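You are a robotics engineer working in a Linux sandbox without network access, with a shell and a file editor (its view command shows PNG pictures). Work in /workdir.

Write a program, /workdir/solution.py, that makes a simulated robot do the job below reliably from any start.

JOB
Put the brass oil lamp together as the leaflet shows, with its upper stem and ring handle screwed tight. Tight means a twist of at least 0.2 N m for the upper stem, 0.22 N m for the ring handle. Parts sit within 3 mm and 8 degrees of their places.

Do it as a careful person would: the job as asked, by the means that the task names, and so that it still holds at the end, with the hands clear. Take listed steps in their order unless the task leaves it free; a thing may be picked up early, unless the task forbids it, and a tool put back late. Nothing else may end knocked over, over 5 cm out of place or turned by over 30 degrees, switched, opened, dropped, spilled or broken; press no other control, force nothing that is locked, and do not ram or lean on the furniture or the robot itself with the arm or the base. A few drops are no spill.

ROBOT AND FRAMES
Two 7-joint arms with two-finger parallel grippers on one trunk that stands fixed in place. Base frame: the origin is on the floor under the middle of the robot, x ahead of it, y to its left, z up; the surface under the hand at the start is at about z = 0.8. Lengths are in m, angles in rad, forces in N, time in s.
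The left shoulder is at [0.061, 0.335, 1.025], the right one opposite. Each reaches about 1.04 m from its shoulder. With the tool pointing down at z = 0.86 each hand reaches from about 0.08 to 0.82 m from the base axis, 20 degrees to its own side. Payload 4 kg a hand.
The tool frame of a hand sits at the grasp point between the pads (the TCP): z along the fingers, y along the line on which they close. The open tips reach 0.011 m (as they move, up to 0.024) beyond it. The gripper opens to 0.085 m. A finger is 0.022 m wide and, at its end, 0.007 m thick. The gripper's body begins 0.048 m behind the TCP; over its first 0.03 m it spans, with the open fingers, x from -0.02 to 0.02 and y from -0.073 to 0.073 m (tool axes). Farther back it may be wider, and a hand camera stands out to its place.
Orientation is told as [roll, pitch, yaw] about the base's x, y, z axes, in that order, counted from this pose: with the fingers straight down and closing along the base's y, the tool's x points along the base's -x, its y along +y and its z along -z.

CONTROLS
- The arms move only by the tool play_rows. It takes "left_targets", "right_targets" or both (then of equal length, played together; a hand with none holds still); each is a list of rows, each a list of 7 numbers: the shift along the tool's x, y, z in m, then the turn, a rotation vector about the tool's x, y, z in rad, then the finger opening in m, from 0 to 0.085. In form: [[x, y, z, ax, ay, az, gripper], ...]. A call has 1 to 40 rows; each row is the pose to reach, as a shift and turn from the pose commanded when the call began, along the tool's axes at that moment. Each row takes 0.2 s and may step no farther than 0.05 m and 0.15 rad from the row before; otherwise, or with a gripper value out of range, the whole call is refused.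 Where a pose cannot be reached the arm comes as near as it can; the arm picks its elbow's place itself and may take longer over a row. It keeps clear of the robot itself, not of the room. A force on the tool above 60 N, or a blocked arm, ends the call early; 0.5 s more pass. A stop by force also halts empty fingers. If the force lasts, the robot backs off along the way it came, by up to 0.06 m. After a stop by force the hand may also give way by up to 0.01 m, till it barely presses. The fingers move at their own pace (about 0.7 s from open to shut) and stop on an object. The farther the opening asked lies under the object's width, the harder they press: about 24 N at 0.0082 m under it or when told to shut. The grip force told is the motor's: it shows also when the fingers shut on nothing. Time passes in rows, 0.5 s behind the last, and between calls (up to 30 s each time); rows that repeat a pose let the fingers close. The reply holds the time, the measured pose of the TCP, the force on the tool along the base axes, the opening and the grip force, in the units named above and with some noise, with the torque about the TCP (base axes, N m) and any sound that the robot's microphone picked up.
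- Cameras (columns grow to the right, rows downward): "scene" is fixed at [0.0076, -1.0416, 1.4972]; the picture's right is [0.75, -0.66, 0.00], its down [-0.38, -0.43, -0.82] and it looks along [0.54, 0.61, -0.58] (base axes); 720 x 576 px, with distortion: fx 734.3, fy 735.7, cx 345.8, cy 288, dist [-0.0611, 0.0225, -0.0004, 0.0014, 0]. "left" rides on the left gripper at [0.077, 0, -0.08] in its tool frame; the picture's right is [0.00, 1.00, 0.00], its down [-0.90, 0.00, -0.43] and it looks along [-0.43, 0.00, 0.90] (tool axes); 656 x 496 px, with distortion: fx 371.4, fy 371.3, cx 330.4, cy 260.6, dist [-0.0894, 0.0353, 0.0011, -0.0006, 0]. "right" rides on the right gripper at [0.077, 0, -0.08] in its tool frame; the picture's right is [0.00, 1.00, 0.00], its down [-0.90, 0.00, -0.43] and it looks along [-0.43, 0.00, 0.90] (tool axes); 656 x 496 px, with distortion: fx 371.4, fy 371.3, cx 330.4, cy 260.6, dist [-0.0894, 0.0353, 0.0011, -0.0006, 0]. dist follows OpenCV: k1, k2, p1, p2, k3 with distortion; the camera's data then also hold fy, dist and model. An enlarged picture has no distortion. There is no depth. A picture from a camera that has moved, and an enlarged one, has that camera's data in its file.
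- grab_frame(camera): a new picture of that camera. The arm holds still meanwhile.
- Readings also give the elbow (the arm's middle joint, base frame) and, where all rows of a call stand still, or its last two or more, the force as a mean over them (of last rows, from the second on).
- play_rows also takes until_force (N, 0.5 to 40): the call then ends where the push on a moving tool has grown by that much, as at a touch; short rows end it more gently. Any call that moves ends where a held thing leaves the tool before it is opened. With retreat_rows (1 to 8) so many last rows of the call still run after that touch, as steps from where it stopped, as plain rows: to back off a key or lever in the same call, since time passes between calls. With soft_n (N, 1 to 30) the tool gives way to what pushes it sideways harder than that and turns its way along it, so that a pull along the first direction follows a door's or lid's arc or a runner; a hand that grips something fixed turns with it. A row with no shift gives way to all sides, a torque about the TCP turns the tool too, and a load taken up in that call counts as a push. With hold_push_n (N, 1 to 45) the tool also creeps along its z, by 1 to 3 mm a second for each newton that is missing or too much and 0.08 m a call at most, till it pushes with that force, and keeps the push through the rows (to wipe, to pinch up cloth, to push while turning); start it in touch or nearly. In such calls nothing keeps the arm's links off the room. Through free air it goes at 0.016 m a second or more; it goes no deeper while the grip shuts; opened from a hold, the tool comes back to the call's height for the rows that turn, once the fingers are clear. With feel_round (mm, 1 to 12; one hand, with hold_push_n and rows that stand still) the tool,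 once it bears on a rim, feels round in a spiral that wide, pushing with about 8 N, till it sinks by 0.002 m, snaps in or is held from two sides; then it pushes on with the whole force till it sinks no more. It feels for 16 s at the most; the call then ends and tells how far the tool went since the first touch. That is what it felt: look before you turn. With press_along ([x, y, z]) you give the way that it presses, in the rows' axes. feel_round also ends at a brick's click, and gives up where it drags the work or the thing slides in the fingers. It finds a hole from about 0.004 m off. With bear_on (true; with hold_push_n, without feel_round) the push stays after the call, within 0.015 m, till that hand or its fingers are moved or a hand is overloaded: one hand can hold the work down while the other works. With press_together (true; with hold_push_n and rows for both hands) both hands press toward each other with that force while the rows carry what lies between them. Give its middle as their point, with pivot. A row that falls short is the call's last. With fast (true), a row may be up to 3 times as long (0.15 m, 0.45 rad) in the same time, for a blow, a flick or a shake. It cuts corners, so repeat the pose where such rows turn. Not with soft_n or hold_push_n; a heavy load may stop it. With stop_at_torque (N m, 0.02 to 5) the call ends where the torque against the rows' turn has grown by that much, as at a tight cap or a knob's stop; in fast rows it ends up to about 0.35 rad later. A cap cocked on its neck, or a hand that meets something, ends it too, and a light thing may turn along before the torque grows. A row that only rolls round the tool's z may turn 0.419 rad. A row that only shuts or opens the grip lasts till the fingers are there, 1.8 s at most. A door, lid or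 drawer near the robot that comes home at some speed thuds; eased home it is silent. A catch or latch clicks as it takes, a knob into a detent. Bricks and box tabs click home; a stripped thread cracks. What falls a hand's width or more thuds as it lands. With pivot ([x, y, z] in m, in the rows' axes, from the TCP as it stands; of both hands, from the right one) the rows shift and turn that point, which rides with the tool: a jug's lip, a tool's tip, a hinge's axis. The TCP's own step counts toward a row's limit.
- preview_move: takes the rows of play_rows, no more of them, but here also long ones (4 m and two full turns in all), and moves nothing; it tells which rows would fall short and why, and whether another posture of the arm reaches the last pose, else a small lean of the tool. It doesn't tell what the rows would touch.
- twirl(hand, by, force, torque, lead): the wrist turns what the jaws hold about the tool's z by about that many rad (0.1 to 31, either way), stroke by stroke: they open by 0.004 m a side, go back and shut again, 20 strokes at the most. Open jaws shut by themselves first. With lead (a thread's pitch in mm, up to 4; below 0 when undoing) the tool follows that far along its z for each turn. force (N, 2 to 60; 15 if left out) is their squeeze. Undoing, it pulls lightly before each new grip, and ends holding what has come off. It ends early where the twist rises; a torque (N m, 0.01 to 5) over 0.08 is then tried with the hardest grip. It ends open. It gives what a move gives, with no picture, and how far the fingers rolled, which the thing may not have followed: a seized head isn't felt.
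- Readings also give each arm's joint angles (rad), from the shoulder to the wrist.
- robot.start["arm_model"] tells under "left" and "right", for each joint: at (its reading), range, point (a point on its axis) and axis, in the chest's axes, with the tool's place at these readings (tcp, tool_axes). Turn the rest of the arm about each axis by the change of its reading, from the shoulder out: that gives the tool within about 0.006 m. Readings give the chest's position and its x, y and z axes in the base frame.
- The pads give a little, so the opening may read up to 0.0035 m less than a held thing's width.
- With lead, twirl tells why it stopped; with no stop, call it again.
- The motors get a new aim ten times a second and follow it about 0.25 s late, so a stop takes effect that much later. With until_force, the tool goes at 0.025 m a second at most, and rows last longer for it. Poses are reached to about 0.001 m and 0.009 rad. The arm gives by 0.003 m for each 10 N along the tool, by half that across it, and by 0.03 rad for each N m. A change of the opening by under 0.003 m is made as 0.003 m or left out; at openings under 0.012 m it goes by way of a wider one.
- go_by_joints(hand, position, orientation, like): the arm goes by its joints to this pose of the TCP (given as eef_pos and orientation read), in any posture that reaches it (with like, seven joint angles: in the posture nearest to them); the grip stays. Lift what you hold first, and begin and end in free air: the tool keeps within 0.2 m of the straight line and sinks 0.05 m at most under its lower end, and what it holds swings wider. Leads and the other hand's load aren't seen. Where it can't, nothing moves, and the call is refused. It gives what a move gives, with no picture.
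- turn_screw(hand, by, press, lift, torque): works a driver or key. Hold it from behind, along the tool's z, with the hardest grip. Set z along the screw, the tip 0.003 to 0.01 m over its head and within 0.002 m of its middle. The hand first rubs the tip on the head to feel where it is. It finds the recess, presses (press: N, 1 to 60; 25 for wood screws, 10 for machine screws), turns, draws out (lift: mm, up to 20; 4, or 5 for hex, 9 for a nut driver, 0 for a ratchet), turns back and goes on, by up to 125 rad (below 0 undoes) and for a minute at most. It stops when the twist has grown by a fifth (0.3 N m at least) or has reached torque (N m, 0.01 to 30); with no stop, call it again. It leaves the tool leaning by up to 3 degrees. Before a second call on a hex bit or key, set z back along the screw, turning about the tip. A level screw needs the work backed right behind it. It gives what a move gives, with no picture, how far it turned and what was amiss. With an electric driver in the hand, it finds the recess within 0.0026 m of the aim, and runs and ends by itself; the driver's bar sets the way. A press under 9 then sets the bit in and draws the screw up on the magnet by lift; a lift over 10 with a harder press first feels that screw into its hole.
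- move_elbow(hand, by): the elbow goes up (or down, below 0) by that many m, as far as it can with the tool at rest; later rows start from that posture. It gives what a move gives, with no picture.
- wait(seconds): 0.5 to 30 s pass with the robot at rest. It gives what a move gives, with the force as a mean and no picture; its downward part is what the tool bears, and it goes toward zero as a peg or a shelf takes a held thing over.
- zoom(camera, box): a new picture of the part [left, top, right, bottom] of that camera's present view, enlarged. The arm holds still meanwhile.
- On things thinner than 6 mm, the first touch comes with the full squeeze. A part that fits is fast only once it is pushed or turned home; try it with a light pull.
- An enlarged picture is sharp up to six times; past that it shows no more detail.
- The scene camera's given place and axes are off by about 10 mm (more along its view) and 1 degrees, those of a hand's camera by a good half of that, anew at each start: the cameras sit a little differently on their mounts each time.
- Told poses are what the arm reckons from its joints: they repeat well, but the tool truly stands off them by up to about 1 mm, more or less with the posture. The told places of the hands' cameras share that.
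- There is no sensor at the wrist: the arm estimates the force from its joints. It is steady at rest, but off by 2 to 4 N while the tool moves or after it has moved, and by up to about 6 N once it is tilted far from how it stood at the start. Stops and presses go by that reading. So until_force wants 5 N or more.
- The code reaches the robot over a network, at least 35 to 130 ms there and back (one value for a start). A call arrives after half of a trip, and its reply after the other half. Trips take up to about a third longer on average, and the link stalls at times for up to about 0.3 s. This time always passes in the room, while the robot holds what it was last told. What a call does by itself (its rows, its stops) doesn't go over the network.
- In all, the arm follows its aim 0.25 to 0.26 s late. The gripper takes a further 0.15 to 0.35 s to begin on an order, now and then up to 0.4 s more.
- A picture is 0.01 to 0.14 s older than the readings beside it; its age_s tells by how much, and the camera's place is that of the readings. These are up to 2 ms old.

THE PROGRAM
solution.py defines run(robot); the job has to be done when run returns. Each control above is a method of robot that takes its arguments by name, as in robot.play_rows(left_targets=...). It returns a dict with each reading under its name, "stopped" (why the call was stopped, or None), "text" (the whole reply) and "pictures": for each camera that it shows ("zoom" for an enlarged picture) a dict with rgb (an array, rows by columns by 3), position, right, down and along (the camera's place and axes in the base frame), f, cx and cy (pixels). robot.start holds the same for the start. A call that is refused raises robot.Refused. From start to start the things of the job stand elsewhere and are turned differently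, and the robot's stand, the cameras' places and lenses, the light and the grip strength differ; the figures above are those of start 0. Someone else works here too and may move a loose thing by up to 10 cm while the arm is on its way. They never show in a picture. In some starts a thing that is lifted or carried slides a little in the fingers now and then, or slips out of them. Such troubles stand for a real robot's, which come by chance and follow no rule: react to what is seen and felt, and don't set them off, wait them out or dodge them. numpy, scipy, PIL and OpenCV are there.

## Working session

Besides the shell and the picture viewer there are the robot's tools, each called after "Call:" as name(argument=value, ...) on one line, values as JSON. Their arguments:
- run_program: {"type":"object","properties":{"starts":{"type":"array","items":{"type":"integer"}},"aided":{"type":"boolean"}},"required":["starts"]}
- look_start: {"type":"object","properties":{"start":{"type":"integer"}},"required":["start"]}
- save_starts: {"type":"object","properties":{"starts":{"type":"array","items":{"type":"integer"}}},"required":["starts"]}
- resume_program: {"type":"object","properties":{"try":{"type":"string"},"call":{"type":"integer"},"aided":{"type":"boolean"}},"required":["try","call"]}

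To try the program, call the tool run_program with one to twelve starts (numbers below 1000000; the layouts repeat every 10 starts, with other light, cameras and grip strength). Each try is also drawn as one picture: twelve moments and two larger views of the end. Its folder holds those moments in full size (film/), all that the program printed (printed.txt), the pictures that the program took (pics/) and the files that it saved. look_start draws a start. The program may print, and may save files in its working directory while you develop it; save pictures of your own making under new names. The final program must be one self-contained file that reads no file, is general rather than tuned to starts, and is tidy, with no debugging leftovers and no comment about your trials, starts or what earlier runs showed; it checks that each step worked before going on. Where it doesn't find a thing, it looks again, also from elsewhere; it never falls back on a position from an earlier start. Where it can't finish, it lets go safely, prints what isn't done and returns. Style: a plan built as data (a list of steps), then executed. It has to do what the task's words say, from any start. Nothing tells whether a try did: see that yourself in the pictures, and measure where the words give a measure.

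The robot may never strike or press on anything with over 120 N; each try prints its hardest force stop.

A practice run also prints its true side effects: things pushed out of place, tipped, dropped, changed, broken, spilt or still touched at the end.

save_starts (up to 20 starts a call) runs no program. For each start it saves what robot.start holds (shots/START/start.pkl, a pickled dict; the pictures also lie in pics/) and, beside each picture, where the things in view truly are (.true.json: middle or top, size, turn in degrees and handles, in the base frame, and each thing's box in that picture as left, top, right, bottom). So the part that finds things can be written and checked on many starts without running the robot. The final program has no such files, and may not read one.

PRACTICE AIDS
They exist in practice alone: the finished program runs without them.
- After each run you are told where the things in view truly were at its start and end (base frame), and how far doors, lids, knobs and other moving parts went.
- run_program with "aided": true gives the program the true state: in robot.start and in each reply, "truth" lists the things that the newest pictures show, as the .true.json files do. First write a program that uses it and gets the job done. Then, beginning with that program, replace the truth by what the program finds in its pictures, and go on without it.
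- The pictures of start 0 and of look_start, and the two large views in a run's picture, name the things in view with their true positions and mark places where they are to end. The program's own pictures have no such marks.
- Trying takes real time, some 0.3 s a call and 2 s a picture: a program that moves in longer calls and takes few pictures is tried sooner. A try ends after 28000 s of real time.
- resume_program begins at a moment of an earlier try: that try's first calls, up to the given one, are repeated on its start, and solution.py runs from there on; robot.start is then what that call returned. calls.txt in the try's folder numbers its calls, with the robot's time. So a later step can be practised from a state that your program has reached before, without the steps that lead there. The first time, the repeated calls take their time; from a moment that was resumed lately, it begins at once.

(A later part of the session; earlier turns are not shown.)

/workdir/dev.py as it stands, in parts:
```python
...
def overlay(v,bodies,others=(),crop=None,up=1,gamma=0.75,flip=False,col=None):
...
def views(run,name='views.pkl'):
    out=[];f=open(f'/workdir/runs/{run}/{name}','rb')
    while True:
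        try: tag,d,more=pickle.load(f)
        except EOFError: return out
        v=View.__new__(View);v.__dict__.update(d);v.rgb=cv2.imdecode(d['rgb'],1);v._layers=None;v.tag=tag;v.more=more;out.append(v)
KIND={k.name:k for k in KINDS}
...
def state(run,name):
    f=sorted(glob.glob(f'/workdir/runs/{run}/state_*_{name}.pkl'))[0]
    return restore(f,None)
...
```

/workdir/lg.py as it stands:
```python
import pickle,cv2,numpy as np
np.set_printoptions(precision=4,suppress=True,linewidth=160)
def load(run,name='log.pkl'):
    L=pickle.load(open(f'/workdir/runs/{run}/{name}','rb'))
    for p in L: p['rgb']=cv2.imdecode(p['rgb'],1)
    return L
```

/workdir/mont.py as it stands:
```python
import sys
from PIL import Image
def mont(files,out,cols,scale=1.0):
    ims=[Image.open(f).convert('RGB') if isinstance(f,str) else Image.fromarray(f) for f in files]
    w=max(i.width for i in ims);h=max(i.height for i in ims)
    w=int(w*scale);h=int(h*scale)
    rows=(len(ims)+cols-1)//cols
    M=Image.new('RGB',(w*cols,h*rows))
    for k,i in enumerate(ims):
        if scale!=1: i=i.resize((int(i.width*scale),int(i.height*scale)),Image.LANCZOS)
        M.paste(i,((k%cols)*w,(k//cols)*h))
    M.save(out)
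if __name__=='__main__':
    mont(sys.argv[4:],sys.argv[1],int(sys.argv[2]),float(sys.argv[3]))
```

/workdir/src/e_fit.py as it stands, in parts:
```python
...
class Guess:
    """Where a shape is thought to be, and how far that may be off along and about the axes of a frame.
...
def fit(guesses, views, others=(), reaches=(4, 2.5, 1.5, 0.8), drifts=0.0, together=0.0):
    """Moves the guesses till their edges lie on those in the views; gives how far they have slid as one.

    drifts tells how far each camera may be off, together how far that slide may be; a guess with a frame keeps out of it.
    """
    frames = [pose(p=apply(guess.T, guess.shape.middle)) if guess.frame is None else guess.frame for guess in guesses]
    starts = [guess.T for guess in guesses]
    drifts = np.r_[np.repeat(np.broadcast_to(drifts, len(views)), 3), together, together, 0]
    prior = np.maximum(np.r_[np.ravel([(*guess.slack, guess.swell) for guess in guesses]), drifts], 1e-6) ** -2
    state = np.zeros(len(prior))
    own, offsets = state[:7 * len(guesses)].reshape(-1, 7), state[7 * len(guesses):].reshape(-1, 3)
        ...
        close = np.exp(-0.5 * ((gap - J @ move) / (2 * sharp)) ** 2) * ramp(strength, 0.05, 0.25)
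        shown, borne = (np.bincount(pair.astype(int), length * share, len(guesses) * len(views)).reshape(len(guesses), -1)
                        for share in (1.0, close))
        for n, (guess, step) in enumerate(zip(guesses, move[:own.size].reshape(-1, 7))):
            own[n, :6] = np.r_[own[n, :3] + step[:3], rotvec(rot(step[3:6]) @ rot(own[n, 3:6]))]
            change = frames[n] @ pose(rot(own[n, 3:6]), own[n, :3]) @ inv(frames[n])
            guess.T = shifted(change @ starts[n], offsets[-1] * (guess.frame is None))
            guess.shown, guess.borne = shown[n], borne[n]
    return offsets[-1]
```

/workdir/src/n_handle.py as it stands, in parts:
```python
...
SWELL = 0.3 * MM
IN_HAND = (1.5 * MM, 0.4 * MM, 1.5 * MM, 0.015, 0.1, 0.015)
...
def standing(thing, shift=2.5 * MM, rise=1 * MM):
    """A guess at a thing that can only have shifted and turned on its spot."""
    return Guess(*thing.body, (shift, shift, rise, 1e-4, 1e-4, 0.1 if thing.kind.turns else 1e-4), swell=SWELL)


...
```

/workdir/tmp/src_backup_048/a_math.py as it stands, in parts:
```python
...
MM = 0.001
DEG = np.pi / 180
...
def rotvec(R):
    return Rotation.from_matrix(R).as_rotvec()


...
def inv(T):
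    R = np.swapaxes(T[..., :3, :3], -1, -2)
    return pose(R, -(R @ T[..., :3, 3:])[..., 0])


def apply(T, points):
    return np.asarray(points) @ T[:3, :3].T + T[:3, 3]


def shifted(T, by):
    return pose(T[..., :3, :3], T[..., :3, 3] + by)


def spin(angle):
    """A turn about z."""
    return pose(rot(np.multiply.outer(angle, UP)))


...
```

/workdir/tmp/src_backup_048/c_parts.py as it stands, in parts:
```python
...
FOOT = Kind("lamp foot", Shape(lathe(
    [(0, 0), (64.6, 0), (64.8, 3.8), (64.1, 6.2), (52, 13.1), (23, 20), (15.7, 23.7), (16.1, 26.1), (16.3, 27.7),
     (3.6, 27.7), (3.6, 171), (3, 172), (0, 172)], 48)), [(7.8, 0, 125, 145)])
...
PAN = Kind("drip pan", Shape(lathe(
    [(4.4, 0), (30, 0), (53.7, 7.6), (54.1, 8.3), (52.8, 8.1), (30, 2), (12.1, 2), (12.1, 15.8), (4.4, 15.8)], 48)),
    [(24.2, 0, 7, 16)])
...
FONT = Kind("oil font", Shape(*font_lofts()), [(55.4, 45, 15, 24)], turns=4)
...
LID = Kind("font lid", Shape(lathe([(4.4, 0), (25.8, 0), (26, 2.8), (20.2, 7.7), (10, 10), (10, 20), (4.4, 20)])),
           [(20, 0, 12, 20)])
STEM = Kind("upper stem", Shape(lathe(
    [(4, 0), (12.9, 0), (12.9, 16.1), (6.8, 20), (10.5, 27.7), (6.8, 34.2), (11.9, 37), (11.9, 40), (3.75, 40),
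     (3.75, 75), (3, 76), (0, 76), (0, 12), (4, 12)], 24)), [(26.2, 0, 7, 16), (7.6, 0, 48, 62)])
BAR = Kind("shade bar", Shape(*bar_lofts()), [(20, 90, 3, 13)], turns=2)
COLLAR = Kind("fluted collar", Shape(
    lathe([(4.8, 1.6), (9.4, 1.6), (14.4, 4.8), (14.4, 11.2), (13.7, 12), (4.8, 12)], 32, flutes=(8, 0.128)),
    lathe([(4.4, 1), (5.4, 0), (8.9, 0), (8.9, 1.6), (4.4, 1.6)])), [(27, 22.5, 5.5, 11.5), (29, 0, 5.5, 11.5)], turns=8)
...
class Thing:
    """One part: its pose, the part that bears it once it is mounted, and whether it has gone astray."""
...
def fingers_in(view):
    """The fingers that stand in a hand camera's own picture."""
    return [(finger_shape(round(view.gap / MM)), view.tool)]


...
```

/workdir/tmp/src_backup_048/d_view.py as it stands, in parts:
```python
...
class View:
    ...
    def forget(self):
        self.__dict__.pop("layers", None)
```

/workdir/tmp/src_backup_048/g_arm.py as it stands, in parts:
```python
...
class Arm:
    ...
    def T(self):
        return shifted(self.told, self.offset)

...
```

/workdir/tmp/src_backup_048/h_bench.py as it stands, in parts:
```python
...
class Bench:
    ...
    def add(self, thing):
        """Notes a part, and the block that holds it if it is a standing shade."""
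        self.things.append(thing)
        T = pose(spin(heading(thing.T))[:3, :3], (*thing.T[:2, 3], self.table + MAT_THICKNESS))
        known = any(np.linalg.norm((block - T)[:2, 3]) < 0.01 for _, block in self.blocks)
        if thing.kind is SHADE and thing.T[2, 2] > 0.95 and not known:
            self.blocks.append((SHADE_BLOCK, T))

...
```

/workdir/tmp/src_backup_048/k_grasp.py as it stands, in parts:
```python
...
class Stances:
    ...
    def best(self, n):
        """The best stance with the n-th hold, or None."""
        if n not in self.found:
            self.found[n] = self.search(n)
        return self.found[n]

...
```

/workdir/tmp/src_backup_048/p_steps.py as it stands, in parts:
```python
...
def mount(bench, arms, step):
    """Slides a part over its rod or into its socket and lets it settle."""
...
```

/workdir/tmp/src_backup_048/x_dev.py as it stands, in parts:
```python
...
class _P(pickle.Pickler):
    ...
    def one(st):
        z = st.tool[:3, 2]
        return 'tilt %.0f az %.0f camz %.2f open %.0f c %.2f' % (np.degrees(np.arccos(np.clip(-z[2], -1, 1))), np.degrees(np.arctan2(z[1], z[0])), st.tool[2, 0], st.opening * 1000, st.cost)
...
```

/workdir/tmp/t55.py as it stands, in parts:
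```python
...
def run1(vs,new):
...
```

```bash
cd /workdir && cat tmp/t55.py; ls -t tmp/*.txt | head; for s in 0 1 2 3 4 5 6 7 8 9; do grep -h " sight \| entry \|felt" runs/048_start6$s/log.txt | grep -v "poor\|entry False" | awk -v s=$s '{ $1=""; $3=""; print "6" s $0}' ; done > tmp/sights.txt; wc -l tmp/sights.txt; grep -B1 "entry True" tmp/sights.txt | cut -c1-170
```

```text
"""old and new sight on the kept views"""
from dev import *
import dev
def run1(vs,new):
    m=vs[0].more; kind,host=KIND[m['kind']],Thing(KIND[m['host']],m['H'])
    rest=[Thing(KIND[n],T) for n,T in m['others']]
    foot=next(t for t in rest+[host] if t.kind is FOOT)
    mounted=[t for t in rest if np.linalg.norm((t.T-foot.T)[:2,3])<0.065 and (t.kind is FOOT or t.T[2,3]>0.825)]
    held=Guess(kind.shape,m['T'],IN_HAND,m['tool'],SWELL)
    if not new:
        lamp=standing(host,1*MM,.7*MM)
        fit([held,lamp],vs,[t.body for t in rest]+fingers_in(vs[0]),(4,2.5,1.5,.8,.5),(0,1.5*MM))
    else:
        lamp=standing(host,.6*MM,.7*MM)
        g=[standing(t,.6*MM,.7*MM) for t in mounted if t.kind in (FOOT,PAN,FONT,STEM,BAR)]
        fit([held,lamp,*g],vs,[t.body for t in rest if t not in mounted or t.kind not in (FOOT,PAN,FONT,STEM,BAR)]+fingers_in(vs[0]),(5,3,1.5,.8,.5),(0,2*MM),2*MM)
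    return held,lamp
for s in sys.argv[1:]:
    V=[v for v in views('048_start'+s) if v.tag=='sight']
    for vs in zip(V[::2],V[1::2]):
        m=vs[0].more;t0=time.time()
        (h0,l0),t1,(h1,l1)=run1(vs,0),time.time(),run1(vs,1)
        rel=lambda h,l:(h.T-l.T)[:2,3]*1000
        d=rel(h1,l1)-rel(h0,l0)
        print(s,m['call'],m['kind'][-7:],'held %.2f %.2f lamp %.2f %.2f'%(h0.support,h1.support,l0.support,l1.support),'d',d.round(1),'move',((l1.T-m['H'])[:3,3]*1000).round(1),'%.1f %.1fs'%(t1-t0,time.time()-t1),'<<<' if np.linalg.norm(d)>.5 else '')
tmp/a.txt
tmp/b.txt
tmp/ref_font.txt
tmp/ref_bead.txt
tmp/ref_baluster.txt
tmp/ref_lid.txt
tmp/ref_stem.txt
tmp/ref_collar.txt
tmp/ref_wick.txt
tmp/ref_bar.txt
181 tmp/sights.txt
60 938  sight ring handle [0.58 0.47] [0.78 0.24 1.51] [-0.33 0.29 0.25] lamp [0.66 0.69] [ 32. 179.] [-0.41 0.44 -0.14] -0.00
60 941  entry True [ 0.01 -0.41 -2.53]
60 946  sight ring handle [0.58 0.46] [ 0.53 0.02 -0.29] [ 0.26 -1.45 0.54] lamp [0.68 0.67] [ 32. 179.] [-0.1 0.09 0.36] -0.00
60 949  entry True [-0.13 0.32 -0.74]
--
61 730  sight lamp shade [0.83 0.82] [ 0.67 -0.32 -1.21] [-0.13 -0.36 -0.2 ] lamp [0.54 0.73] [265. 271.] [ 0.26 0.99 -0.23] 0.29
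61 733  entry True [-0.53 0.25 0.29]
--
62 818  sight lamp shade [0.35 0.85] [ 0.97 -0.06 0.35] [-0.13 0.33 0.03] lamp [0.67 0.77] [395. 206.] [ 0.59 -0.16 -0.84] 0.09
62 821  entry True [ 0. -0.32 1.36]
--
64 383  sight font lid [0.77 0.77] [-0.41 0.31 0.91] [0.56 0.01 0.12] lamp [0.3 0.33] [55. 34.] [ 0.15 -0.24 -0.05] 0.00
64 386  entry True [ 0.06 -0.14 0.2 ]
64 391  sight font lid [0.85 0.89] [-0.35 0.34 0.15] [ 0.4 0.32 -0.02] lamp [0.38 0.67] [31. 82.] [1.04 0.2 0.02] 0.00
64 394  entry True [0.26 0.2 0.04]
64 399  sight font lid [0.82 0.84] [ 0.05 -0.06 0.26] [ 0.11 -0.05 -0.01] lamp [0.45 0.73] [43. 49.] [-0.1 0.54 0. ] 0.00
64 402  entry True [-0.5 0.2 -0.43]
64 407  sight font lid [0.82 0.83] [ 0.41 0.37 -0.64] [-0.24 -0. 0.04] lamp [0.42 0.7 ] [41. 49.] [ 0.26 -0.18 0.01] 0.00
64 410  entry True [ 0.09 -0.09 0.19]
64 415  sight font lid [0.82 0.84] [-0.05 -0.16 0.42] [ 0.26 0.05 -0.01] lamp [0.4 0.77] [43. 46.] [-0.05 0.12 -0.02] 0.00
64 418  entry True [ 0.07 -0.29 3.59]
--
64 426  sight font lid [0.81 0.77] [-0.35 0.03 0.52] [ 0.03 -0.13 -0.03] lamp [0.35 0.67] [40. 46.] [-0.33 -0.29 -0.04] -0.00
64 429  entry True [-0.25 0.51 0.56]
64 454  sight font lid [0.69 0.74] [0.46 0.99 0.78] [-1.21 0.41 -0.25] lamp [0.18 0.7 ] [50. 56.] [ 0.54 -0.1 0.02] 0.00
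64 457  entry True [ 0.17 -0.13 0.5 ]
64 462  sight font lid [0.71 0.75] [-0.37 0.48 0.59] [ 0.03 -0.02 0.51] lamp [0.16 0.69] [49. 54.] [-0.09 -0.14 0.04] 0.00
64 465  entry True [0.23 0.18 0.05]
--
64 682  sight ring handle [0.65 0.46] [-0.19 0.26 0.44] [-0.08 0.69 -0.53] lamp [0.78 0.66] [39. 32.] [ 0.05 0.44 -0.31] -0.00
64 685  entry True [-0.11 0.74 0.19]
64 690  sight ring handle [0.73 0.49] [-0.04 -0.1 -0.32] [-0.13 0.16 0.4 ] lamp [0.78 0.66] [36. 32.] [ 0.05 -0.24 -0.21] -0.00
64 693  entry True [-0.02 -0.55 0.29]
--
64 811  sight lamp shade [0.27 0.84] [ 0.01 0.22 -0.56] [-0.32 -0.08 -0.42] lamp [0.56 0.33] [329. 171.] [ 0.16 -0.72 0.14] 1.08
64 814  entry True [ 0.24 -0.15 -2.13]
--
67 760  sight upper stem [0.88 0.61] [-0.1 -0.01 -0.21] [-0.01 0.13 0.01] lamp [ nan 0.69] [ 0. 36.] [-0.2 0.23 0.1 ] 0.00
67 763  entry True [ 0.32 0.79 -1.21]
67 768  sight upper stem [0.88 0.63] [ 0.36 -0.04 0.15] [ 0.05 -0.39 -0.07] lamp [ nan 0.61] [ 0. 36.] [0.22 0.12 0.16] -0.00
67 771  entry True [-0.22 -0.63 0.38]
67 776  sight upper stem [0.86 0.62] [-0.32 0. -0.15] [-0.03 0.11 0.12] lamp [ nan 0.67] [ 0. 36.] [-0. 0.43 0.34] 0.00
67 779  entry True [ 0.24 0.98 -1.37]
--
69 902  sight lamp shade [0.34 0.86] [-1.19 0.07 0.83] [-0.17 0.37 0.22] lamp [0.66 0.64] [260. 38.] [-0.66 0.13 0.19] 0.07
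69 905  entry True [-0.34 0.03 -0.02]
```

```bash
cd /workdir && cat src/d_view.py; grep -n "fit(" src/*.py | grep -v "^src/e_fit"; cat tmp/t56.py
```

```text
# ---------------------------------------------------------------- pictures

class View:
    """One picture without distortion, with the place of its camera."""

    def __init__(self, picture, hand, gap, told_tool):
        self.hand, self.gap, self.told_tool = hand, gap, told_tool
        self.K = np.array([[picture["f"], 0, picture["cx"]],
                           [0, picture.get("fy", picture["f"]), picture["cy"]], [0, 0, 1]])
        self.rgb = np.ascontiguousarray(picture["rgb"])
        if "dist" in picture:
            self.rgb = cv2.undistort(self.rgb, self.K, np.array(picture["dist"]))
        axes = np.stack([picture["right"], picture["down"], picture["along"]], 1)
        self.T = self.told = pose(rot(rotvec(axes)), picture["position"])
        self.tool, self.gain = told_tool, np.ones(3, np.float32)
        self.size = np.array(self.rgb.shape[1::-1])

    @property
    def eye(self):
        return self.T[:3, 3]

    def project(self, points):
        x = (points - self.eye) @ (self.T[:3, :3] @ self.K.T)
        return x[..., :2] / np.maximum(x[..., 2:], 1e-3), x[..., 2]

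    def rays(self, uv):
        """Directions in the camera's axes, of depth one."""
        return np.concatenate([uv, np.ones(uv.shape[:-1] + (1,))], -1) @ np.linalg.inv(self.K).T

    def inside(self, uv, border=2):
        return ((uv >= border) & (uv < self.size - border)).all(-1)

    def onto_plane(self, image, origin, cell, shape):
        """An image of this view as it falls on a level grid; rows run along x, columns along y."""
        grid = np.array([[0, cell, origin[0]], [cell, 0, origin[1]], [0, 0, origin[2]], [0, 0, 1]])
        return cv2.warpPerspective(image, self.K @ inv(self.T)[:3] @ grid, shape[::-1],
                                   flags=cv2.INTER_LINEAR | cv2.WARP_INVERSE_MAP)

    def layers(self):
        """Lightness, two hues and how much like brass each pixel looks."""
        smooth = cv2.GaussianBlur(self.rgb.astype(np.float32), (0, 0), 0.8)
        r, g, b = np.moveaxis(np.log(smooth * self.gain + 12), 2, 0)
        warm, yellow = r - g, g - b
        glint, dark = ramp(smooth[..., 0], 233, 250), ramp(g, 4.6, 3.9)
        printed = ramp(g, 4.6, 4.85) * ramp(warm - 0.1 * yellow, 0.13, 0.07) * (1 - glint)
        brass = ramp(yellow + 0.14 * dark, 0.3, 0.46) * ramp(warm + 0.06 * dark, -0.06, 0.0)
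        brass *= ramp(warm - 0.5 * yellow, 0.26, 0.14) * (1 - printed)
        return np.dstack([g, warm, yellow, brass]).astype(np.float32)

    def brass(self):
        """Two bytes a pixel: how much like brass or a glint on brass it looks, and whether it shows the scene."""
        light, brass = self.layers[..., 0], self.layers[..., 3]
        wide = np.ones((int(self.K[0, 0] / 34) | 1,) * 2)
        glints = np.maximum(cv2.morphologyEx(brass, cv2.MORPH_CLOSE, wide) * ramp(light, 4.9, 5.1), 0.6 * (self.rgb[..., 1] > 247))
        self.forget()
        return (np.dstack([np.maximum(brass, glints), np.ones_like(brass)]) * unhidden(self)[..., None] * 255).astype(np.uint8)

    def forget(self):
        self.__dict__.pop("layers", None)
src/j_find.py:176:    fit([guess], views, bench.bodies(without), np.multiply((3, 2, 1.2, 0.7, 0.5), 2 if kind in LARGE else 1), 0.7 * MM)
src/n_handle.py:27:        fit([other], views, others, (5, 3, 1.5, 0.8), drifts)
src/n_handle.py:50:    fit([held, lamp], views, others, (4, 2.5, 1.5, 0.8, 0.5), drifts)
src/n_handle.py:55:        fit([held, lamp], views, others, (2.5, 1.5, 0.8, 0.5), drifts)
src/n_handle.py:79:        slid = fit(list(guesses.values()), views, bench.bodies(shown) + hands, (4, 2.5, 1.5, 0.8), 1.5 * MM, 2.5 * MM)
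src/n_handle.py:144:    fit([guess], views, bench.bodies([thing]) + fingers_in(views[0]), (4, 2.5, 1.5, 0.8), (0.0, 1.5 * MM)[:len(views)])
import sys
args=sys.argv[1:];sys.argv=sys.argv[:1]
from tmp.t55 import *
ims=[]
for a in args:
    s,c=a.split('@')
    vs=[v for v in views('048_start'+s) if v.tag=='sight' and v.more['call']==int(c)]
    for new in (0,1):
        h,l=run1(vs,new)
        print(a,new,h.borne/h.shown,l.borne/l.shown,(h.T-vs[0].more['T'])[:3,3]*1000,(l.T-vs[0].more['H'])[:3,3]*1000,heading(l.T@inv(vs[0].more['H']))/DEG)
        for v in vs:
            im=overlay(v,[(h.shape,h.T),(l.shape,l.T)],flip=v.T[2,1]>0)
            cv2.putText(im,'%s %d %s'%(a,new,v.hand[0]),(5,30),0,1,(255,0,0),2);ims.append(im)
mont(ims,'tmp/o.png',4,.58)
```

```bash
cd /workdir && cat > tmp/e100.py <<'EOF'
from tmp.ed import *
sub('e_fit','''gives how far they have slid as one.
''','''gives each view's drift, then their slide as one.
''')
sub('e_fit','''    return offsets[-1]
''','''    return offsets
''')
sub('n_handle','''(4, 2.5, 1.5, 0.8), 1.5 * MM, 2.5 * MM)
''','''(4, 2.5, 1.5, 0.8), 1.5 * MM, 2.5 * MM)[-1]
''')
EOF
python3 -m tmp.e100
cat > tmp/t57.py <<'EOF'
"""old sight, joint sight, and coarse start + old sight on the kept views"""
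import sys
args=sys.argv[1:];sys.argv=sys.argv[:1]
from tmp.t55 import *
import copy
def run2(vs):
    vs=[copy.copy(v) for v in vs]
    m=vs[0].more; kind,host=KIND[m['kind']],Thing(KIND[m['host']],m['H'].copy())
    rest=[Thing(KIND[n],T.copy()) for n,T in m['others']]
    foot=next(t for t in rest+[host] if t.kind is FOOT)
    mounted=[t for t in rest+[host] if np.linalg.norm((t.T-foot.T)[:2,3])<0.065 and (t.kind is FOOT or t.T[2,3]>0.825)]
    big=[t for t in mounted if t.kind in (FOOT,PAN,FONT,LID,STEM,BAR)]
    g=[standing(t,.6*MM,.7*MM) for t in big]
    _,drift,slid=fit(g,vs,[t.body for t in rest if t not in big]+[(kind.shape,m['T'])]+fingers_in(vs[0]),(5,3,1.5),(0,2*MM),2*MM)
    for t in mounted: t.T=shifted(t.T,slid)
    vs[1].T=shifted(vs[1].T,-drift);vs[1].tool=shifted(vs[1].tool,-drift)
    held=Guess(kind.shape,m['T'],IN_HAND,m['tool'],SWELL)
    lamp=standing(host,1*MM,.7*MM)
    fit([held,lamp],vs,[t.body for t in rest]+fingers_in(vs[0]),(4,2.5,1.5,.8,.5),(0,1.5*MM))
    return held,lamp,slid,drift
for s in args:
    V=[v for v in views('048_start'+s) if v.tag=='sight']
    for vs in zip(V[::2],V[1::2]):
        m=vs[0].more
        if m['kind'] in ('wick holder',): continue
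        (h0,l0),(h1,l1),(h2,l2,slid,drift)=run1(vs,0),run1(vs,1),run2(vs)
        rel=lambda h,l:(h.T-l.T)[:2,3]*1000
        d1,d2=rel(h1,l1)-rel(h0,l0),rel(h2,l2)-rel(h0,l0)
        print(s,m['call'],m['kind'][-6:],'held %.2f %.2f %.2f lamp %.2f %.2f %.2f'%(h0.support,h1.support,h2.support,l0.support,l1.support,l2.support),'d1',d1.round(1),'d2',d2.round(1),'slid',(slid[:2]*1000).round(1),'drift',(drift*1000).round(1),'<<<' if np.linalg.norm(d2)>.5 else '',flush=True)
        for v in vs: v.forget()
EOF
export OMP_NUM_THREADS=1 OPENBLAS_NUM_THREADS=1
(python3 -m tmp.t57 60 61 62 63 67 > tmp/a.txt 2>&1 & python3 -m tmp.t57 64 65 66 68 69 > tmp/b.txt 2>&1; wait); cat tmp/a.txt tmp/b.txt | sed 's/  */ /g' | awk '/<<</ {print; next} {n++} END {print n, "others"}'
```

```text
60 479 luster held 0.81 0.81 0.81 lamp 0.21 0.81 0.83 d1 [ 2.4 -4.8] d2 [ 2.5 -4.9] slid [-2.3 4.1] drift [-0.6 0.1 -0.3] <<<
60 564 l font held 0.62 0.62 0.62 lamp 0.80 0.84 0.85 d1 [0.2 0.5] d2 [0.3 0.6] slid [-0.6 -0.7] drift [-0.1 0.5 0.7] <<<
61 267 ip pan held 0.66 0.66 0.65 lamp 0.80 0.79 0.80 d1 [0.3 0.6] d2 [0.4 0.7] slid [ 0.1 -0.6] drift [-0.3 0.4 0.7] <<<
61 290 s bead held 0.81 0.80 0.80 lamp 0.85 0.88 0.89 d1 [0.3 0.6] d2 [0.3 0.6] slid [-0.3 -1. ] drift [-0.2 0.4 0.5] <<<
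62 263 s bead held 0.77 0.77 0.77 lamp 0.83 0.86 0.84 d1 [0. 0.4] d2 [0. 0.5] slid [ 0.7 -0.8] drift [-1.4 0.8 0.5] <<<
62 410 nt lid held 0.74 0.70 0.76 lamp 0.68 0.75 0.74 d1 [-0.3 2.2] d2 [-0.7 1.9] slid [ 2.1 -1.8] drift [0.1 0.7 0.3] <<<
67 382 nt lid held 0.82 0.80 0.82 lamp 0.71 0.70 0.71 d1 [-0.2 0.3] d2 [-0.4 0.8] slid [ 0.3 -1.1] drift [-0.8 -1.6 1.1] <<<
67 757 r stem held 0.66 0.66 0.66 lamp 0.40 0.85 0.84 d1 [-0.4 -2. ] d2 [-0.4 -2.1] slid [-0.2 1.9] drift [-0.2 1.9 1. ] <<<
67 760 r stem held 0.67 0.66 0.67 lamp 0.69 0.88 0.76 d1 [-1. -2.] d2 [-0.7 -1.7] slid [0.6 1.6] drift [0.6 1.6 0.8] <<<
67 768 r stem held 0.68 0.68 0.68 lamp 0.61 0.80 0.70 d1 [-0.9 -1.7] d2 [-0.7 -1.6] slid [0.7 1.6] drift [0.7 1.6 0.6] <<<
67 776 r stem held 0.67 0.66 0.67 lamp 0.67 0.85 0.81 d1 [-0.9 -1.4] d2 [-0.7 -1.6] slid [0.6 1.5] drift [0.6 1.5 0.6] <<<
67 784 r stem held 0.67 0.67 0.67 lamp 0.69 0.86 0.87 d1 [-0.5 -1.1] d2 [-0.6 -1.3] slid [0.6 1.3] drift [0.6 1.3 0.4] <<<
64 234 s bead held 0.67 0.80 0.80 lamp 0.73 0.78 0.78 d1 [-0.8 0.6] d2 [-0.9 0.5] slid [ 0.7 -0.6] drift [-2.3 1. 0.1] <<<
64 380 nt lid held 0.68 0.60 0.70 lamp 0.29 0.69 0.66 d1 [-2.5 3.1] d2 [-3.4 2.5] slid [ 1.5 -3.4] drift [2.6 1.1 1.7] <<<
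64 383 nt lid held 0.75 0.73 0.79 lamp 0.32 0.70 0.66 d1 [-2.2 3.7] d2 [-2.6 3.6] slid [ 1.4 -3.7] drift [2.4 1.2 1.7] <<<
64 391 nt lid held 0.87 0.84 0.87 lamp 0.59 0.76 0.77 d1 [-1.2 3.7] d2 [-1.4 3.4] slid [ 1.7 -3.7] drift [2.5 1. 1.5] <<<
64 399 nt lid held 0.83 0.80 0.83 lamp 0.59 0.68 0.66 d1 [-1.3 4.1] d2 [-1.6 4.3] slid [ 0.5 -3.6] drift [2.5 1. 1.7] <<<
64 407 nt lid held 0.82 0.80 0.83 lamp 0.57 0.70 0.66 d1 [-1.3 4.1] d2 [-1.7 4.3] slid [ 1. -4.5] drift [2.3 1. 1.3] <<<
64 415 nt lid held 0.83 0.79 0.84 lamp 0.59 0.68 0.71 d1 [-1.5 4.5] d2 [-1.8 4.4] slid [ 0.7 -4.2] drift [2.1 1.3 1.7] <<<
64 423 nt lid held 0.75 0.78 0.78 lamp 0.53 0.73 0.71 d1 [-1.3 4.3] d2 [-1.6 4.6] slid [ 0.4 -4.5] drift [2.4 1.7 1.8] <<<
64 426 nt lid held 0.80 0.78 0.81 lamp 0.52 0.65 0.63 d1 [-1.1 4.5] d2 [-1.4 4.5] slid [ 0.2 -4.6] drift [2.5 1.4 1.5] <<<
64 454 nt lid held 0.54 0.54 0.58 lamp 0.47 0.78 0.77 d1 [-1.1 2.6] d2 [-1. 2.3] slid [ 0.7 -2.6] drift [1.8 0.3 1.7] <<<
64 462 nt lid held 0.72 0.66 0.65 lamp 0.44 0.79 0.80 d1 [-0.6 2.9] d2 [-0.5 2.9] slid [ 0.1 -2.9] drift [2.1 0.4 1.8] <<<
64 470 nt lid held 0.72 0.64 0.63 lamp 0.39 0.78 0.78 d1 [-0.5 2.7] d2 [-0.4 2.7] slid [ 0.1 -2.7] drift [2.1 0.2 1.5] <<<
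64 497 r stem held 0.34 0.63 0.69 lamp 0.62 0.60 0.68 d1 [ 1.3 -1.3] d2 [ 0.8 -0.3] slid [-1.6 0.2] drift [ 2.4 -0.1 1.7] <<<
64 601 de bar held 0.70 0.71 0.52 lamp 0.62 0.63 0.63 d1 [0. 0.1] d2 [0.8 0.9] slid [-1.2 -0.3] drift [3.4 1.7 1.1] <<<
64 648 collar held 0.45 0.49 0.51 lamp 0.46 0.76 0.77 d1 [ 1.5 -3.7] d2 [ 1.6 -3.8] slid [0.6 3.2] drift [ 0.4 -0.3 2.2] <<<
64 677 handle held 0.46 0.51 0.55 lamp 0.59 0.76 0.71 d1 [ 1.3 -0.9] d2 [ 2.5 -0.9] slid [-0.4 1.5] drift [ 0.4 -0.8 2.1] <<<
64 785 shade held 0.79 0.77 0.76 lamp 0.66 0.71 0.73 d1 [-1. 2.7] d2 [-0.9 2.5] slid [ 1.2 -2.6] drift [0.3 2.1 1.3] <<<
64 788 shade held 0.79 0.78 0.78 lamp 0.64 0.66 0.72 d1 [-0.9 2.8] d2 [-0.7 2.3] slid [ 1.3 -2.1] drift [0.4 2.3 1.3] <<<
65 276 l font held 0.65 0.65 0.66 lamp 0.85 0.91 0.91 d1 [0.3 0.7] d2 [0.4 0.8] slid [ 1.1 -0.3] drift [-1.5 0.3 -0.5] <<<
65 664 shade held 0.82 0.80 0.79 lamp 0.74 0.73 0.73 d1 [-0.1 0.5] d2 [-0.1 0.6] slid [ 1.5 -0.9] drift [-0.2 1.8 -0.5] <<<
66 383 nt lid held 0.78 0.77 0.79 lamp 0.70 0.73 0.74 d1 [-0.1 0.5] d2 [-0.1 0.6] slid [ 0.5 -1.3] drift [ 0.4 -0.7 0.3] <<<
68 232 s bead held 0.83 0.82 0.82 lamp 0.85 0.88 0.88 d1 [0.2 0.6] d2 [0.2 0.7] slid [-0. -0.7] drift [-0.8 1. 1.2] <<<
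69 304 s bead held 0.82 0.83 0.83 lamp 0.82 0.84 0.84 d1 [0.3 0.4] d2 [0.3 0.4] slid [-1.1 -0.1] drift [ 2. -0.3 1.1] <<<
69 327 l font held 0.65 0.65 0.65 lamp 0.80 0.90 0.90 d1 [0.7 1.7] d2 [0.7 1.6] slid [-1.2 -1.3] drift [ 2. -0.4 0.8] <<<
69 330 l font held 0.65 0.65 0.65 lamp 0.77 0.84 0.85 d1 [0.6 1.5] d2 [0.6 1.4] slid [-0.6 -1.4] drift [ 1.9 -0.3 0.8] <<<
69 877 shade held 0.77 0.77 0.77 lamp 0.66 0.70 0.71 d1 [ 0.6 -2. ] d2 [ 0.5 -2. ] slid [-1.8 0.7] drift [ 1.6 -0.7 -0.6] <<<
69 902 shade held 0.77 0.77 0.75 lamp 0.65 0.66 0.65 d1 [-0. 0.1] d2 [1. 0.6] slid [-0.5 -0.2] drift [-0.1 0.2 -0.4] <<<
79 others
```

```bash
cd /workdir && cat > tmp/t58.py <<'EOF'
"""collar in the hand: support by its spin"""
from dev import *
ims=[]
for s in sys.argv[1:]:
    V=[v for v in views('048_start'+s) if v.tag=='sight' and 'collar' in v.more['kind']]
    for vs in zip(V[::2],V[1::2]):
        m=vs[0].more
        rest=[Thing(KIND[n],T) for n,T in m['others']]+[Thing(KIND[m['host']],m['H'])]
        out=[];best=None
        for a in np.arange(-20,23,5):
            g=Guess(COLLAR.shape,m['T']@spin(a*DEG),IN_HAND,m['tool'],SWELL)
            fit([g],vs,[t.body for t in rest]+fingers_in(vs[0]),(4,2.5,1.5,.8,.5),(0,1.5*MM))
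            out.append(g.support)
            if a==0: g0=g
            if best is None or g.support>best.support: best=g
        print(s,m['call'],np.round(out,2),(best.T-g0.T)[:3,3]*1000,g0.borne/g0.shown,g0.shown*1000)
        if len(ims)<12:
          for v in vs: ims.append(cv2.resize(overlay(v,[(g0.shape,g0.T)],fingers_in(vs[0]),crop=25,up=2,flip=v.T[2,1]>0),(400,330)))
mont(ims,'tmp/o.png',4,1)
EOF
python3 -m tmp.t58 64 60 61 62 65 66 69
```

```text
64 628 [0.36 0.36 0.37 0.4  0.37 0.41 0.39 0.36 0.39] [ 0.2001  0.0998 -0.1293] [0.3346 0.9587] [144.2546   8.5186]
64 648 [0.43 0.41 0.41 0.4  0.45 0.45 0.41 0.43 0.42] [0. 0. 0.] [0.3955 0.5184] [132.6709  93.957 ]
60 846 [0.47 0.48 0.52 0.69 0.81 0.69 0.52 0.43 0.43] [0. 0. 0.] [0.8252 0.6892] [157.7223  12.859 ]
61 585 [0.41 0.41 0.5  0.66 0.81 0.74 0.55 0.47 0.42] [0. 0. 0.] [0.8061 0.9074] [148.9638   7.4817]
62 582 [0.36 0.39 0.43 0.58 0.76 0.58 0.4  0.35 0.34] [0. 0. 0.] [0.7788 0.6808] [178.2505  30.9724]
65 555 [0.5  0.52 0.58 0.68 0.8  0.69 0.57 0.52 0.48] [0. 0. 0.] [0.829  0.7398] [183.6349 106.9699]
66 671 [0.5  0.53 0.56 0.65 0.73 0.65 0.55 0.5  0.49] [0. 0. 0.] [0.7294 0.7495] [158.9601  58.3526]
69 646 [0.47 0.48 0.47 0.53 0.58 0.5  0.5  0.47 0.47] [0. 0. 0.] [0.5158 0.6687] [174.8816 137.5305]
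```

View /workdir/tmp/o.png

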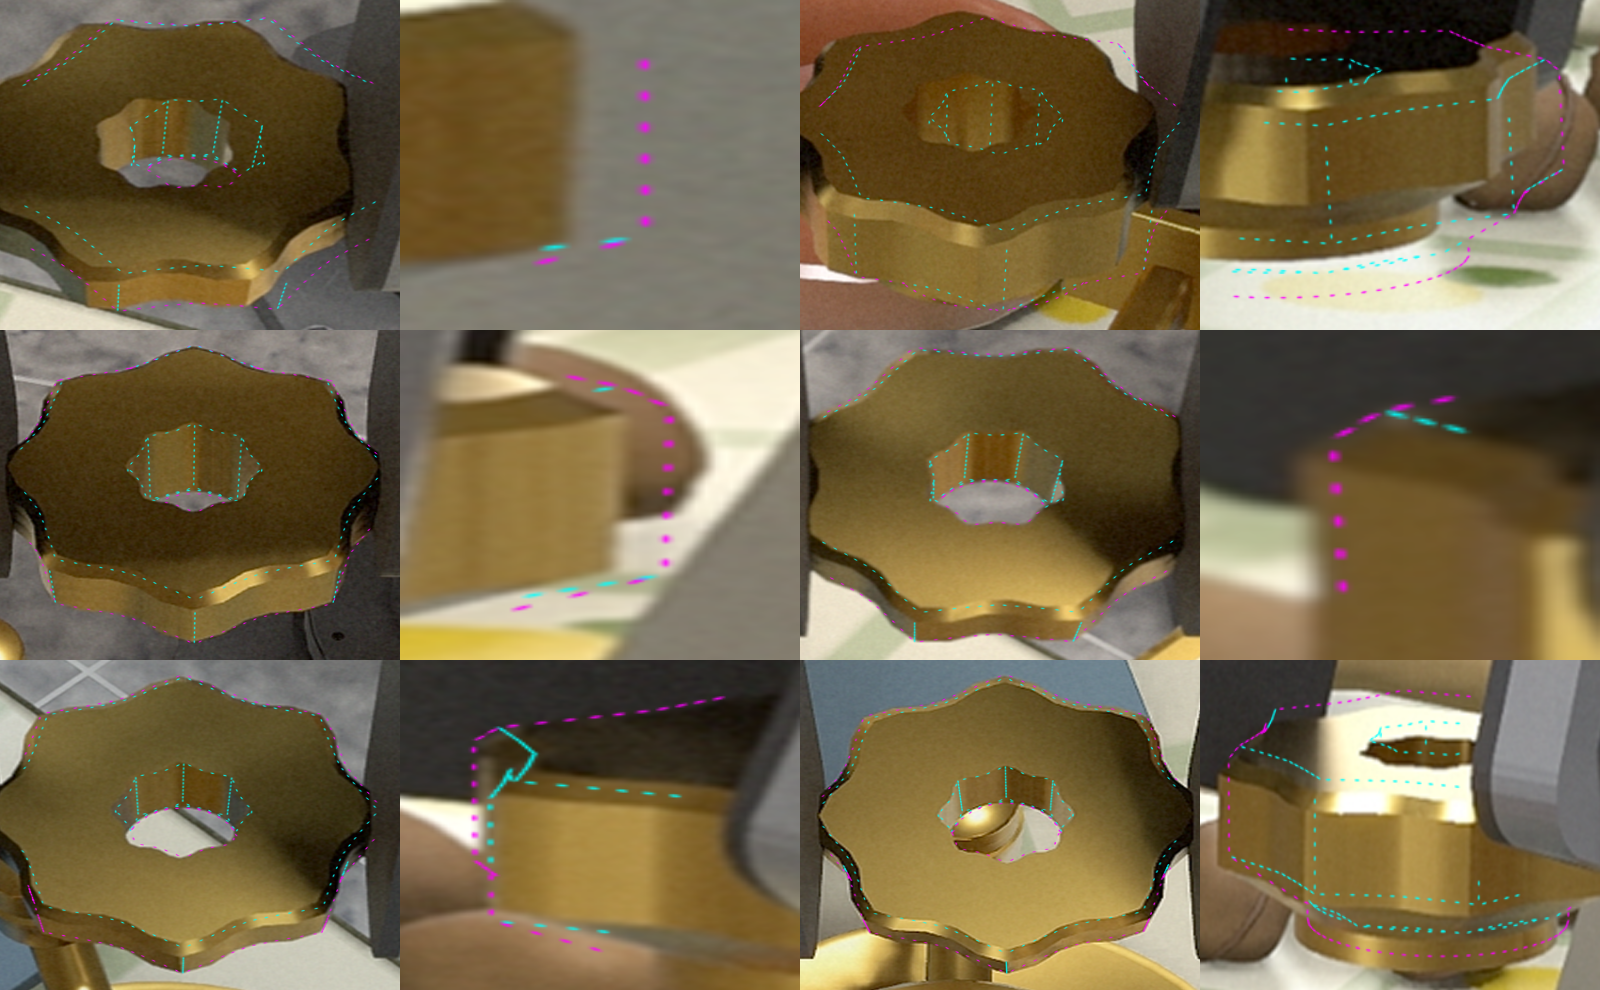

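```bash
cd /workdir && sed -n 1,125p src/i_survey.py
```

```text
# ---------------------------------------------------------------- what the first pictures tell of cameras and table

CLOTH = np.array([184.0, 177.0, 152.0])


def field_points(cell):
    """The middles of the cells of a level grid over the table; rows run along x."""
    return FIELD_ORIGIN + cell * np.moveaxis(np.indices((FIELD_SIZE / cell).round().astype(int)), 0, -1)


def onto_field(view, image, height, cell):
    return view.onto_plane(image, (*FIELD_ORIGIN, height), cell, tuple((FIELD_SIZE / cell).round().astype(int)))


def silhouette(view, shape, T, mask=None, shrink=1):
    """Paints what a shape covers in a view."""
    mask = np.zeros(view.size[::-1] // shrink, np.uint8) if mask is None else mask
    front = (shape.normals * (apply(inv(T), view.eye) - shape.faces[:, 0])).sum(1) > 0
    uv, depth = view.project(apply(T, shape.faces[front]))
    for quad in (uv[depth.min(1) > 0.01] * 8 / shrink).round().astype(np.int32):
        cv2.fillConvexPoly(mask, quad, 1, shift=3)
    return mask


def unhidden(view):
    """Marks the pixels that show the scene, not the hand or the picture's rim."""
    mask = silhouette(view, *fingers_in(view)[0])
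    mask[:3] = mask[-3:] = mask[:, :3] = mask[:, -3:] = 1
    return 1 - cv2.dilate(mask, np.ones((13, 13), np.uint8))


def peak(scores):
    """Where a match is best, from the middle of the search and to a fraction of a cell; None if it is poor."""
    at = np.array(np.unravel_index(scores.argmax(), scores.shape))
    if scores.max() < 0.85 or at.min() == 0 or at.max() == len(scores) - 1:
        return None
    S = scores[at[0] - 1:at[0] + 2, at[1] - 1:at[1] + 2]
    mixed = (S[0, 0] + S[2, 2] - S[0, 2] - S[2, 0]) / 4
    curve = np.array([[S[0, 1] + S[2, 1] - 2 * S[1, 1], mixed], [mixed, S[1, 0] + S[1, 2] - 2 * S[1, 1]]])
    if np.linalg.eigvalsh(curve)[1] > -0.004:
        return None
    return at - len(scores) // 2 - np.linalg.solve(curve, [S[2, 1] - S[0, 1], S[1, 2] - S[1, 0]]) / 2


def match_marks(views, table, reach, half=14):
    """Finds marks on the table in several views: rows of the mark's number, the view's number and its ray."""
    plans = [onto_field(view, view.rgb[..., 1] // 2 + view.rgb[..., 2] // 2, table, MM) for view in views]
    valid = [np.packbits(cv2.erode(onto_field(view, unhidden(view), table, MM), np.ones((33, 33))), 1) for view in views]
    free = np.pad(np.ones(np.array(plans[0].shape) - 80, np.uint8), 40)
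    rows = []
    for plan, shown in zip(plans, valid):
        corners = cv2.goodFeaturesToTrack(cv2.GaussianBlur(plan, (0, 0), 1.5), 150, 0.002, 28,
                                          mask=np.unpackbits(shown, 1) & free, blockSize=15)
        for c, r in [] if corners is None else corners.reshape(-1, 2).astype(int).tolist():
            def patch(image, size):
                return np.log(image[r - size:r + size + 1, c - size:c + size + 1] + np.float32(10))
            mark, seen = patch(plan, half), []
            for k, view in enumerate(views):
                if mark.std() < 0.35 and valid[k][r, c // 8] & 128 >> c % 8:
                    at = peak(cv2.matchTemplate(patch(plans[k], half + reach), mark, cv2.TM_CCOEFF_NORMED))
                    if at is not None:
                        spot = np.r_[FIELD_ORIGIN + (at + (r, c)) * MM, table]
                        seen.append((len(rows), k, *view.rays(view.project(spot)[0])))
            if len(seen) >= 3:
                rows += seen
                cv2.circle(free, (c, r), 20, 0, -1)
    return np.array(rows).reshape(-1, 5)


def calibrate(arms, views, table):
    """Finds how each hand's camera sits from marks on the table seen from many sides; gives the table's height."""
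    for arm in arms.values():
        arm.camera_offset = np.mean([(view.told_tool @ CAMERA - view.told)[:3, 3] for view in views if view.hand == arm.hand], 0)
    spread = np.array([*([0.012] * 3 + [8 * MM] * 3 + [0.5 * MM] * 3) * 2, 0.5 * MM])
    x = np.zeros(len(spread))

    def cameras(x):
        for arm, own in zip(arms.values(), x[:18].reshape(2, 9)):
            arm.mount, arm.offset = pose(rot(own[:3]), own[3:6]), own[6:]
        return np.array([arms[view.hand].correct(view).T for view in views])

    for reach, scale in ((18, 2 * MM), (5, 0.5 * MM), (4, 0.3 * MM)):
        cameras(x)
        rows = match_marks(views, table + x[18], reach)
        if len(rows) < 100:
            raise Trouble("the table shows too few marks to set the cameras by")
        mark, seen_by = np.unique(rows[:, 0], return_inverse=True)[1], rows[:, 1].astype(int)
        weight = np.ones(len(rows))

        def mean(values):
            return (np.bincount(mark, weight * values) / np.bincount(mark, weight))[mark]

        def misses(x):
            T = cameras(x)[seen_by]
            ray = (T[:, :3, :3] @ rows[:, 2:, None])[..., 0]
            at = T[:, :2, 3] + ray[:, :2] * ((table + x[18] - T[:, 2, 3]) / ray[:, 2])[:, None]
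            return (at - np.stack([mean(at[:, 0]), mean(at[:, 1])], 1)) / scale

        for slack in np.maximum(3 - 0.5 * np.arange(10), 1):
            square = (misses(x) ** 2).sum(1)
            weight = 1 / (1 + (square + mean(square)) / slack ** 2 / 2) ** 2
            miss, w = misses(x).ravel(), np.repeat(weight, 2) * 0.1
            J = np.stack([(misses(x + step).ravel() - miss) / 1e-5 for step in 1e-5 * np.eye(len(x))], 1)
            x = x - np.linalg.solve(J.T @ (J * w[:, None]) + np.diag(spread ** -2), J.T @ (w * miss) + x / spread ** 2)
    cameras(x)
    return table + x[18]


def balance(arm, views, table, cell=4 * MM):
    """Evens out a camera's brightness and colour cast by the pale ground of the tablecloth."""
    own = [view for view in views if view.hand == arm.hand]
    middle = np.abs(field_points(cell)[..., 0] - 0.71) < 0.19
    colours = np.concatenate([onto_field(view, view.rgb, table, cell)[middle & (onto_field(view, unhidden(view), table, cell) > 0)]
                              for view in own]) + np.float32(1)
    pale = colours[colours[:, 1] > np.percentile(colours[:, 1], 60)]
    arm.gain = np.float32(CLOTH / np.median(pale / pale[:, 1:2], 0) / np.median(pale[:, 1]))
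    for view in own:
        arm.correct(view)


def find_mats(views, table, cell=2 * MM):
    """The blue mats as (shape, pose)."""
    blue = shown = 0
```

```bash
cd /workdir && cat > tmp/t59.py <<'EOF'
"""lateral offset of held parts in the own camera, and the mounts"""
from dev import *
for s in sys.argv[1:]:
    run='048_start'+s
    b,arms=state(run,'survey')
    for a in arms.values(): print(s,a.hand,'mount',a.mount[:3,3]*1000,rotvec(a.mount[:3,:3])/DEG,'cam',a.camera_offset*1000,'off',a.offset*1000)
    V=[v for v in views(run) if v.tag=='sight']
    out={'left':[],'right':[]};seen=set()
    for vs in zip(V[::2],V[1::2]):
        m=vs[0].more
        if m['kind'] in seen or m['kind'] in ('lamp shade',): continue
        seen.add(m['kind'])
        best=None
        for y in (-3,0,3):
            g=Guess(KIND[m['kind']].shape,shifted(m['T'],m['tool'][:3,1]*y*MM),(1.5*MM,2*MM,1.5*MM,.015,.1,.015),m['tool'],SWELL)
            fit([g],vs[:1],[],(4,2.5,1.5,.8,.5))
            if best is None or g.support>best.support: best=g
        out[vs[0].hand].append('%s %.1f(%.2f)'%(m['kind'][-4:],apply(inv(m['tool']),apply(best.T,best.shape.middle*(0,0,1)))[1]*1000,best.support))
    for h in out: print('   ',h,*out[h])
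EOF
export OMP_NUM_THREADS=1 OPENBLAS_NUM_THREADS=1
(python3 -m tmp.t59 60 61 62 63 67 > tmp/a.txt 2>&1 & python3 -m tmp.t59 64 65 66 68 69 > tmp/b.txt 2>&1; wait); cat tmp/a.txt tmp/b.txt
```

```text
60 left mount [-3.0632 -1.4801  1.8504] [0.3241 0.3914 0.0887] cam [ 1.1024 -0.7807  0.1775] off [-0.1878  0.0121 -0.3755]
60 right mount [ 0.8879 -3.4482 -2.0673] [0.4482 0.2415 0.3068] cam [-1.2318  0.6374 -0.436 ] off [ 0.1878 -0.0121  0.0936]
    left ster 0.9(0.80)  pan 0.3(0.93) bead 0.4(0.87) font 0.9(0.62) lder 0.8(0.85)  lid 0.9(0.85)
    right stem 0.2(0.83)  bar 0.7(0.75) llar 0.4(0.83) ndle 0.8(0.57)
61 left mount [-0.2446 -2.8428  8.8431] [0.3977 0.2597 0.0294] cam [1.2096 0.191  0.0928] off [ 0.1863 -0.224  -0.0234]
61 right mount [5.9723 0.4937 3.1829] [-0.4975  0.4905 -0.0959] cam [-1.4682  0.2606 -0.2307] off [-0.1863  0.224  -0.343 ]
    left ster 0.8(0.72)  pan 0.4(0.71) bead 0.3(0.80) font 0.1(0.61) lder 0.4(0.85)
    right  lid -0.4(0.76) stem -0.6(0.77)  bar 0.3(0.65) llar 0.2(0.82) ndle -0.4(0.83)
62 left mount [ 4.3868  2.1591 -6.952 ] [ 0.078  -0.0559  0.1882] cam [ 0.3821 -1.0683  0.2985] off [-0.1148  0.0801 -0.3785]
62 right mount [-0.2592  4.9112 -5.6681] [-0.2346  0.3806  0.1748] cam [-0.8217  0.7244  0.0434] off [ 0.1148 -0.0801 -0.1422]
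    left ster 1.4(0.85)  pan 1.0(0.83) bead 0.9(0.76) font 1.0(0.61) lder 1.2(0.77)  bar 0.8(0.77)
    right  lid 1.8(0.84) stem 1.3(0.82) llar 1.6(0.82) ndle -0.0(0.87)
63 left mount [-2.4186 -3.5575  3.3991] [ 0.3208 -0.1017  0.2651] cam [ 0.1556 -1.4953  0.0435] off [ 0.0864 -0.5399 -0.0993]
63 right mount [-2.0832  2.5891  6.9745] [ 0.0084 -0.7173  0.3141] cam [-0.6325  1.0319 -0.3561] off [-0.0864  0.5399 -0.2957]
    left ster 1.5(0.25)
    right
67 left mount [ 4.6067  3.2766 12.478 ] [-0.2973  0.5623  0.2691] cam [1.2897 0.3115 0.1705] off [ 0.1628  0.1019 -0.0881]
67 right mount [4.0092 5.1371 2.8464] [-0.3442 -0.1172 -0.2199] cam [-1.3983  0.016  -0.4618] off [-0.1628 -0.1019 -0.1855]
    left ster -1.3(0.81)  pan -0.3(0.88) bead -0.4(0.85) font -0.3(0.64) lder -0.3(0.85) stem -0.2(0.74)
    right  lid 0.6(0.78)
64 left mount [-0.5398  5.3527 10.9383] [0.0719 0.7354 0.6643] cam [ 1.0503  0.6783 -0.0103] off [ 0.2963 -0.3302  0.0266]
64 right mount [ 8.0237 -1.9258 -6.7941] [ 0.5723 -0.0888  0.9852] cam [-1.4358 -0.3132 -0.3387] off [-0.2963  0.3302 -0.0674]
    left ster 0.4(0.79)  pan 0.6(0.89) bead 0.5(0.81) font -0.1(0.63) lder 0.0(0.83)
    right  lid 2.3(0.85) stem 1.8(0.79)  bar 2.5(0.77) llar 2.2(0.77) ndle 2.3(0.55)
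65 left mount [ 2.9033 -0.6765 -0.9566] [ 0.1438 -0.2778 -0.1574] cam [ 0.9672 -0.1551  0.3289] off [-0.1432  0.3331 -0.4213]
65 right mount [ 0.2513  4.3199 -8.501 ] [-0.1928  0.0994  0.0275] cam [-1.248   0.2899 -0.1183] off [ 0.1432 -0.3331 -0.1467]
    left ster 0.7(0.83)  pan 1.2(0.80) bead 1.1(0.89) font 0.8(0.67) lder 0.9(0.84)  lid 0.8(0.80)  bar 0.5(0.71)
    right stem -0.4(0.85) llar -0.5(0.83) ndle 0.1(0.70)
66 left mount [ 9.328  -5.6898  0.1418] [ 0.0095 -0.457   0.2879] cam [0.4902 1.1788 0.0332] off [-0.0604 -0.1753 -0.2684]
66 right mount [-1.8429 -6.1017  0.2107] [0.0646 0.1875 0.4236] cam [-1.0563 -0.5868 -0.0977] off [ 0.0604  0.1753 -0.206 ]
    left ster 1.5(0.68)  pan -0.0(0.77) bead 0.2(0.77) font -0.1(0.65) lder 0.1(0.82)  bar -0.3(0.70) llar -0.1(0.75)
    right  lid 1.3(0.77) stem 0.3(0.78) ndle -0.4(0.85)
68 left mount [-4.8449 -1.7849  2.5249] [-0.5123 -0.4677 -0.1306] cam [1.4447 0.2841 0.1023] off [-0.3243  0.2636 -0.3524]
68 right mount [ 1.8751 -1.258   7.3057] [-0.0684 -0.0028 -0.3241] cam [-1.5905 -0.0045 -0.6017] off [ 0.3243 -0.2636 -0.1994]
    left ster -0.2(0.78)  pan -0.1(0.88) bead -0.6(0.85) font -0.6(0.66) lder 0.1(0.81)
    right  lid 0.2(0.74) stem -0.1(0.61)
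69 left mount [-1.0973  0.929  -1.371 ] [-0.022   0.3253 -0.3116] cam [-1.4835 -0.9207  0.2122] off [ 0.1847  0.556  -0.3086]
69 right mount [ 0.7315 -2.9629 -9.2509] [ 0.1137  0.6012 -0.0102] cam [ 0.3001  0.4828 -0.0694] off [-0.1847 -0.556  -0.0494]
    left ster 1.0(0.83)  pan 1.3(0.84) bead 1.0(0.87) font 0.8(0.66) lder 1.3(0.70)  bar 0.8(0.79)
    right  lid -1.9(0.77) stem -2.2(0.74) llar -2.0(0.84) ndle -2.4(0.82)
```

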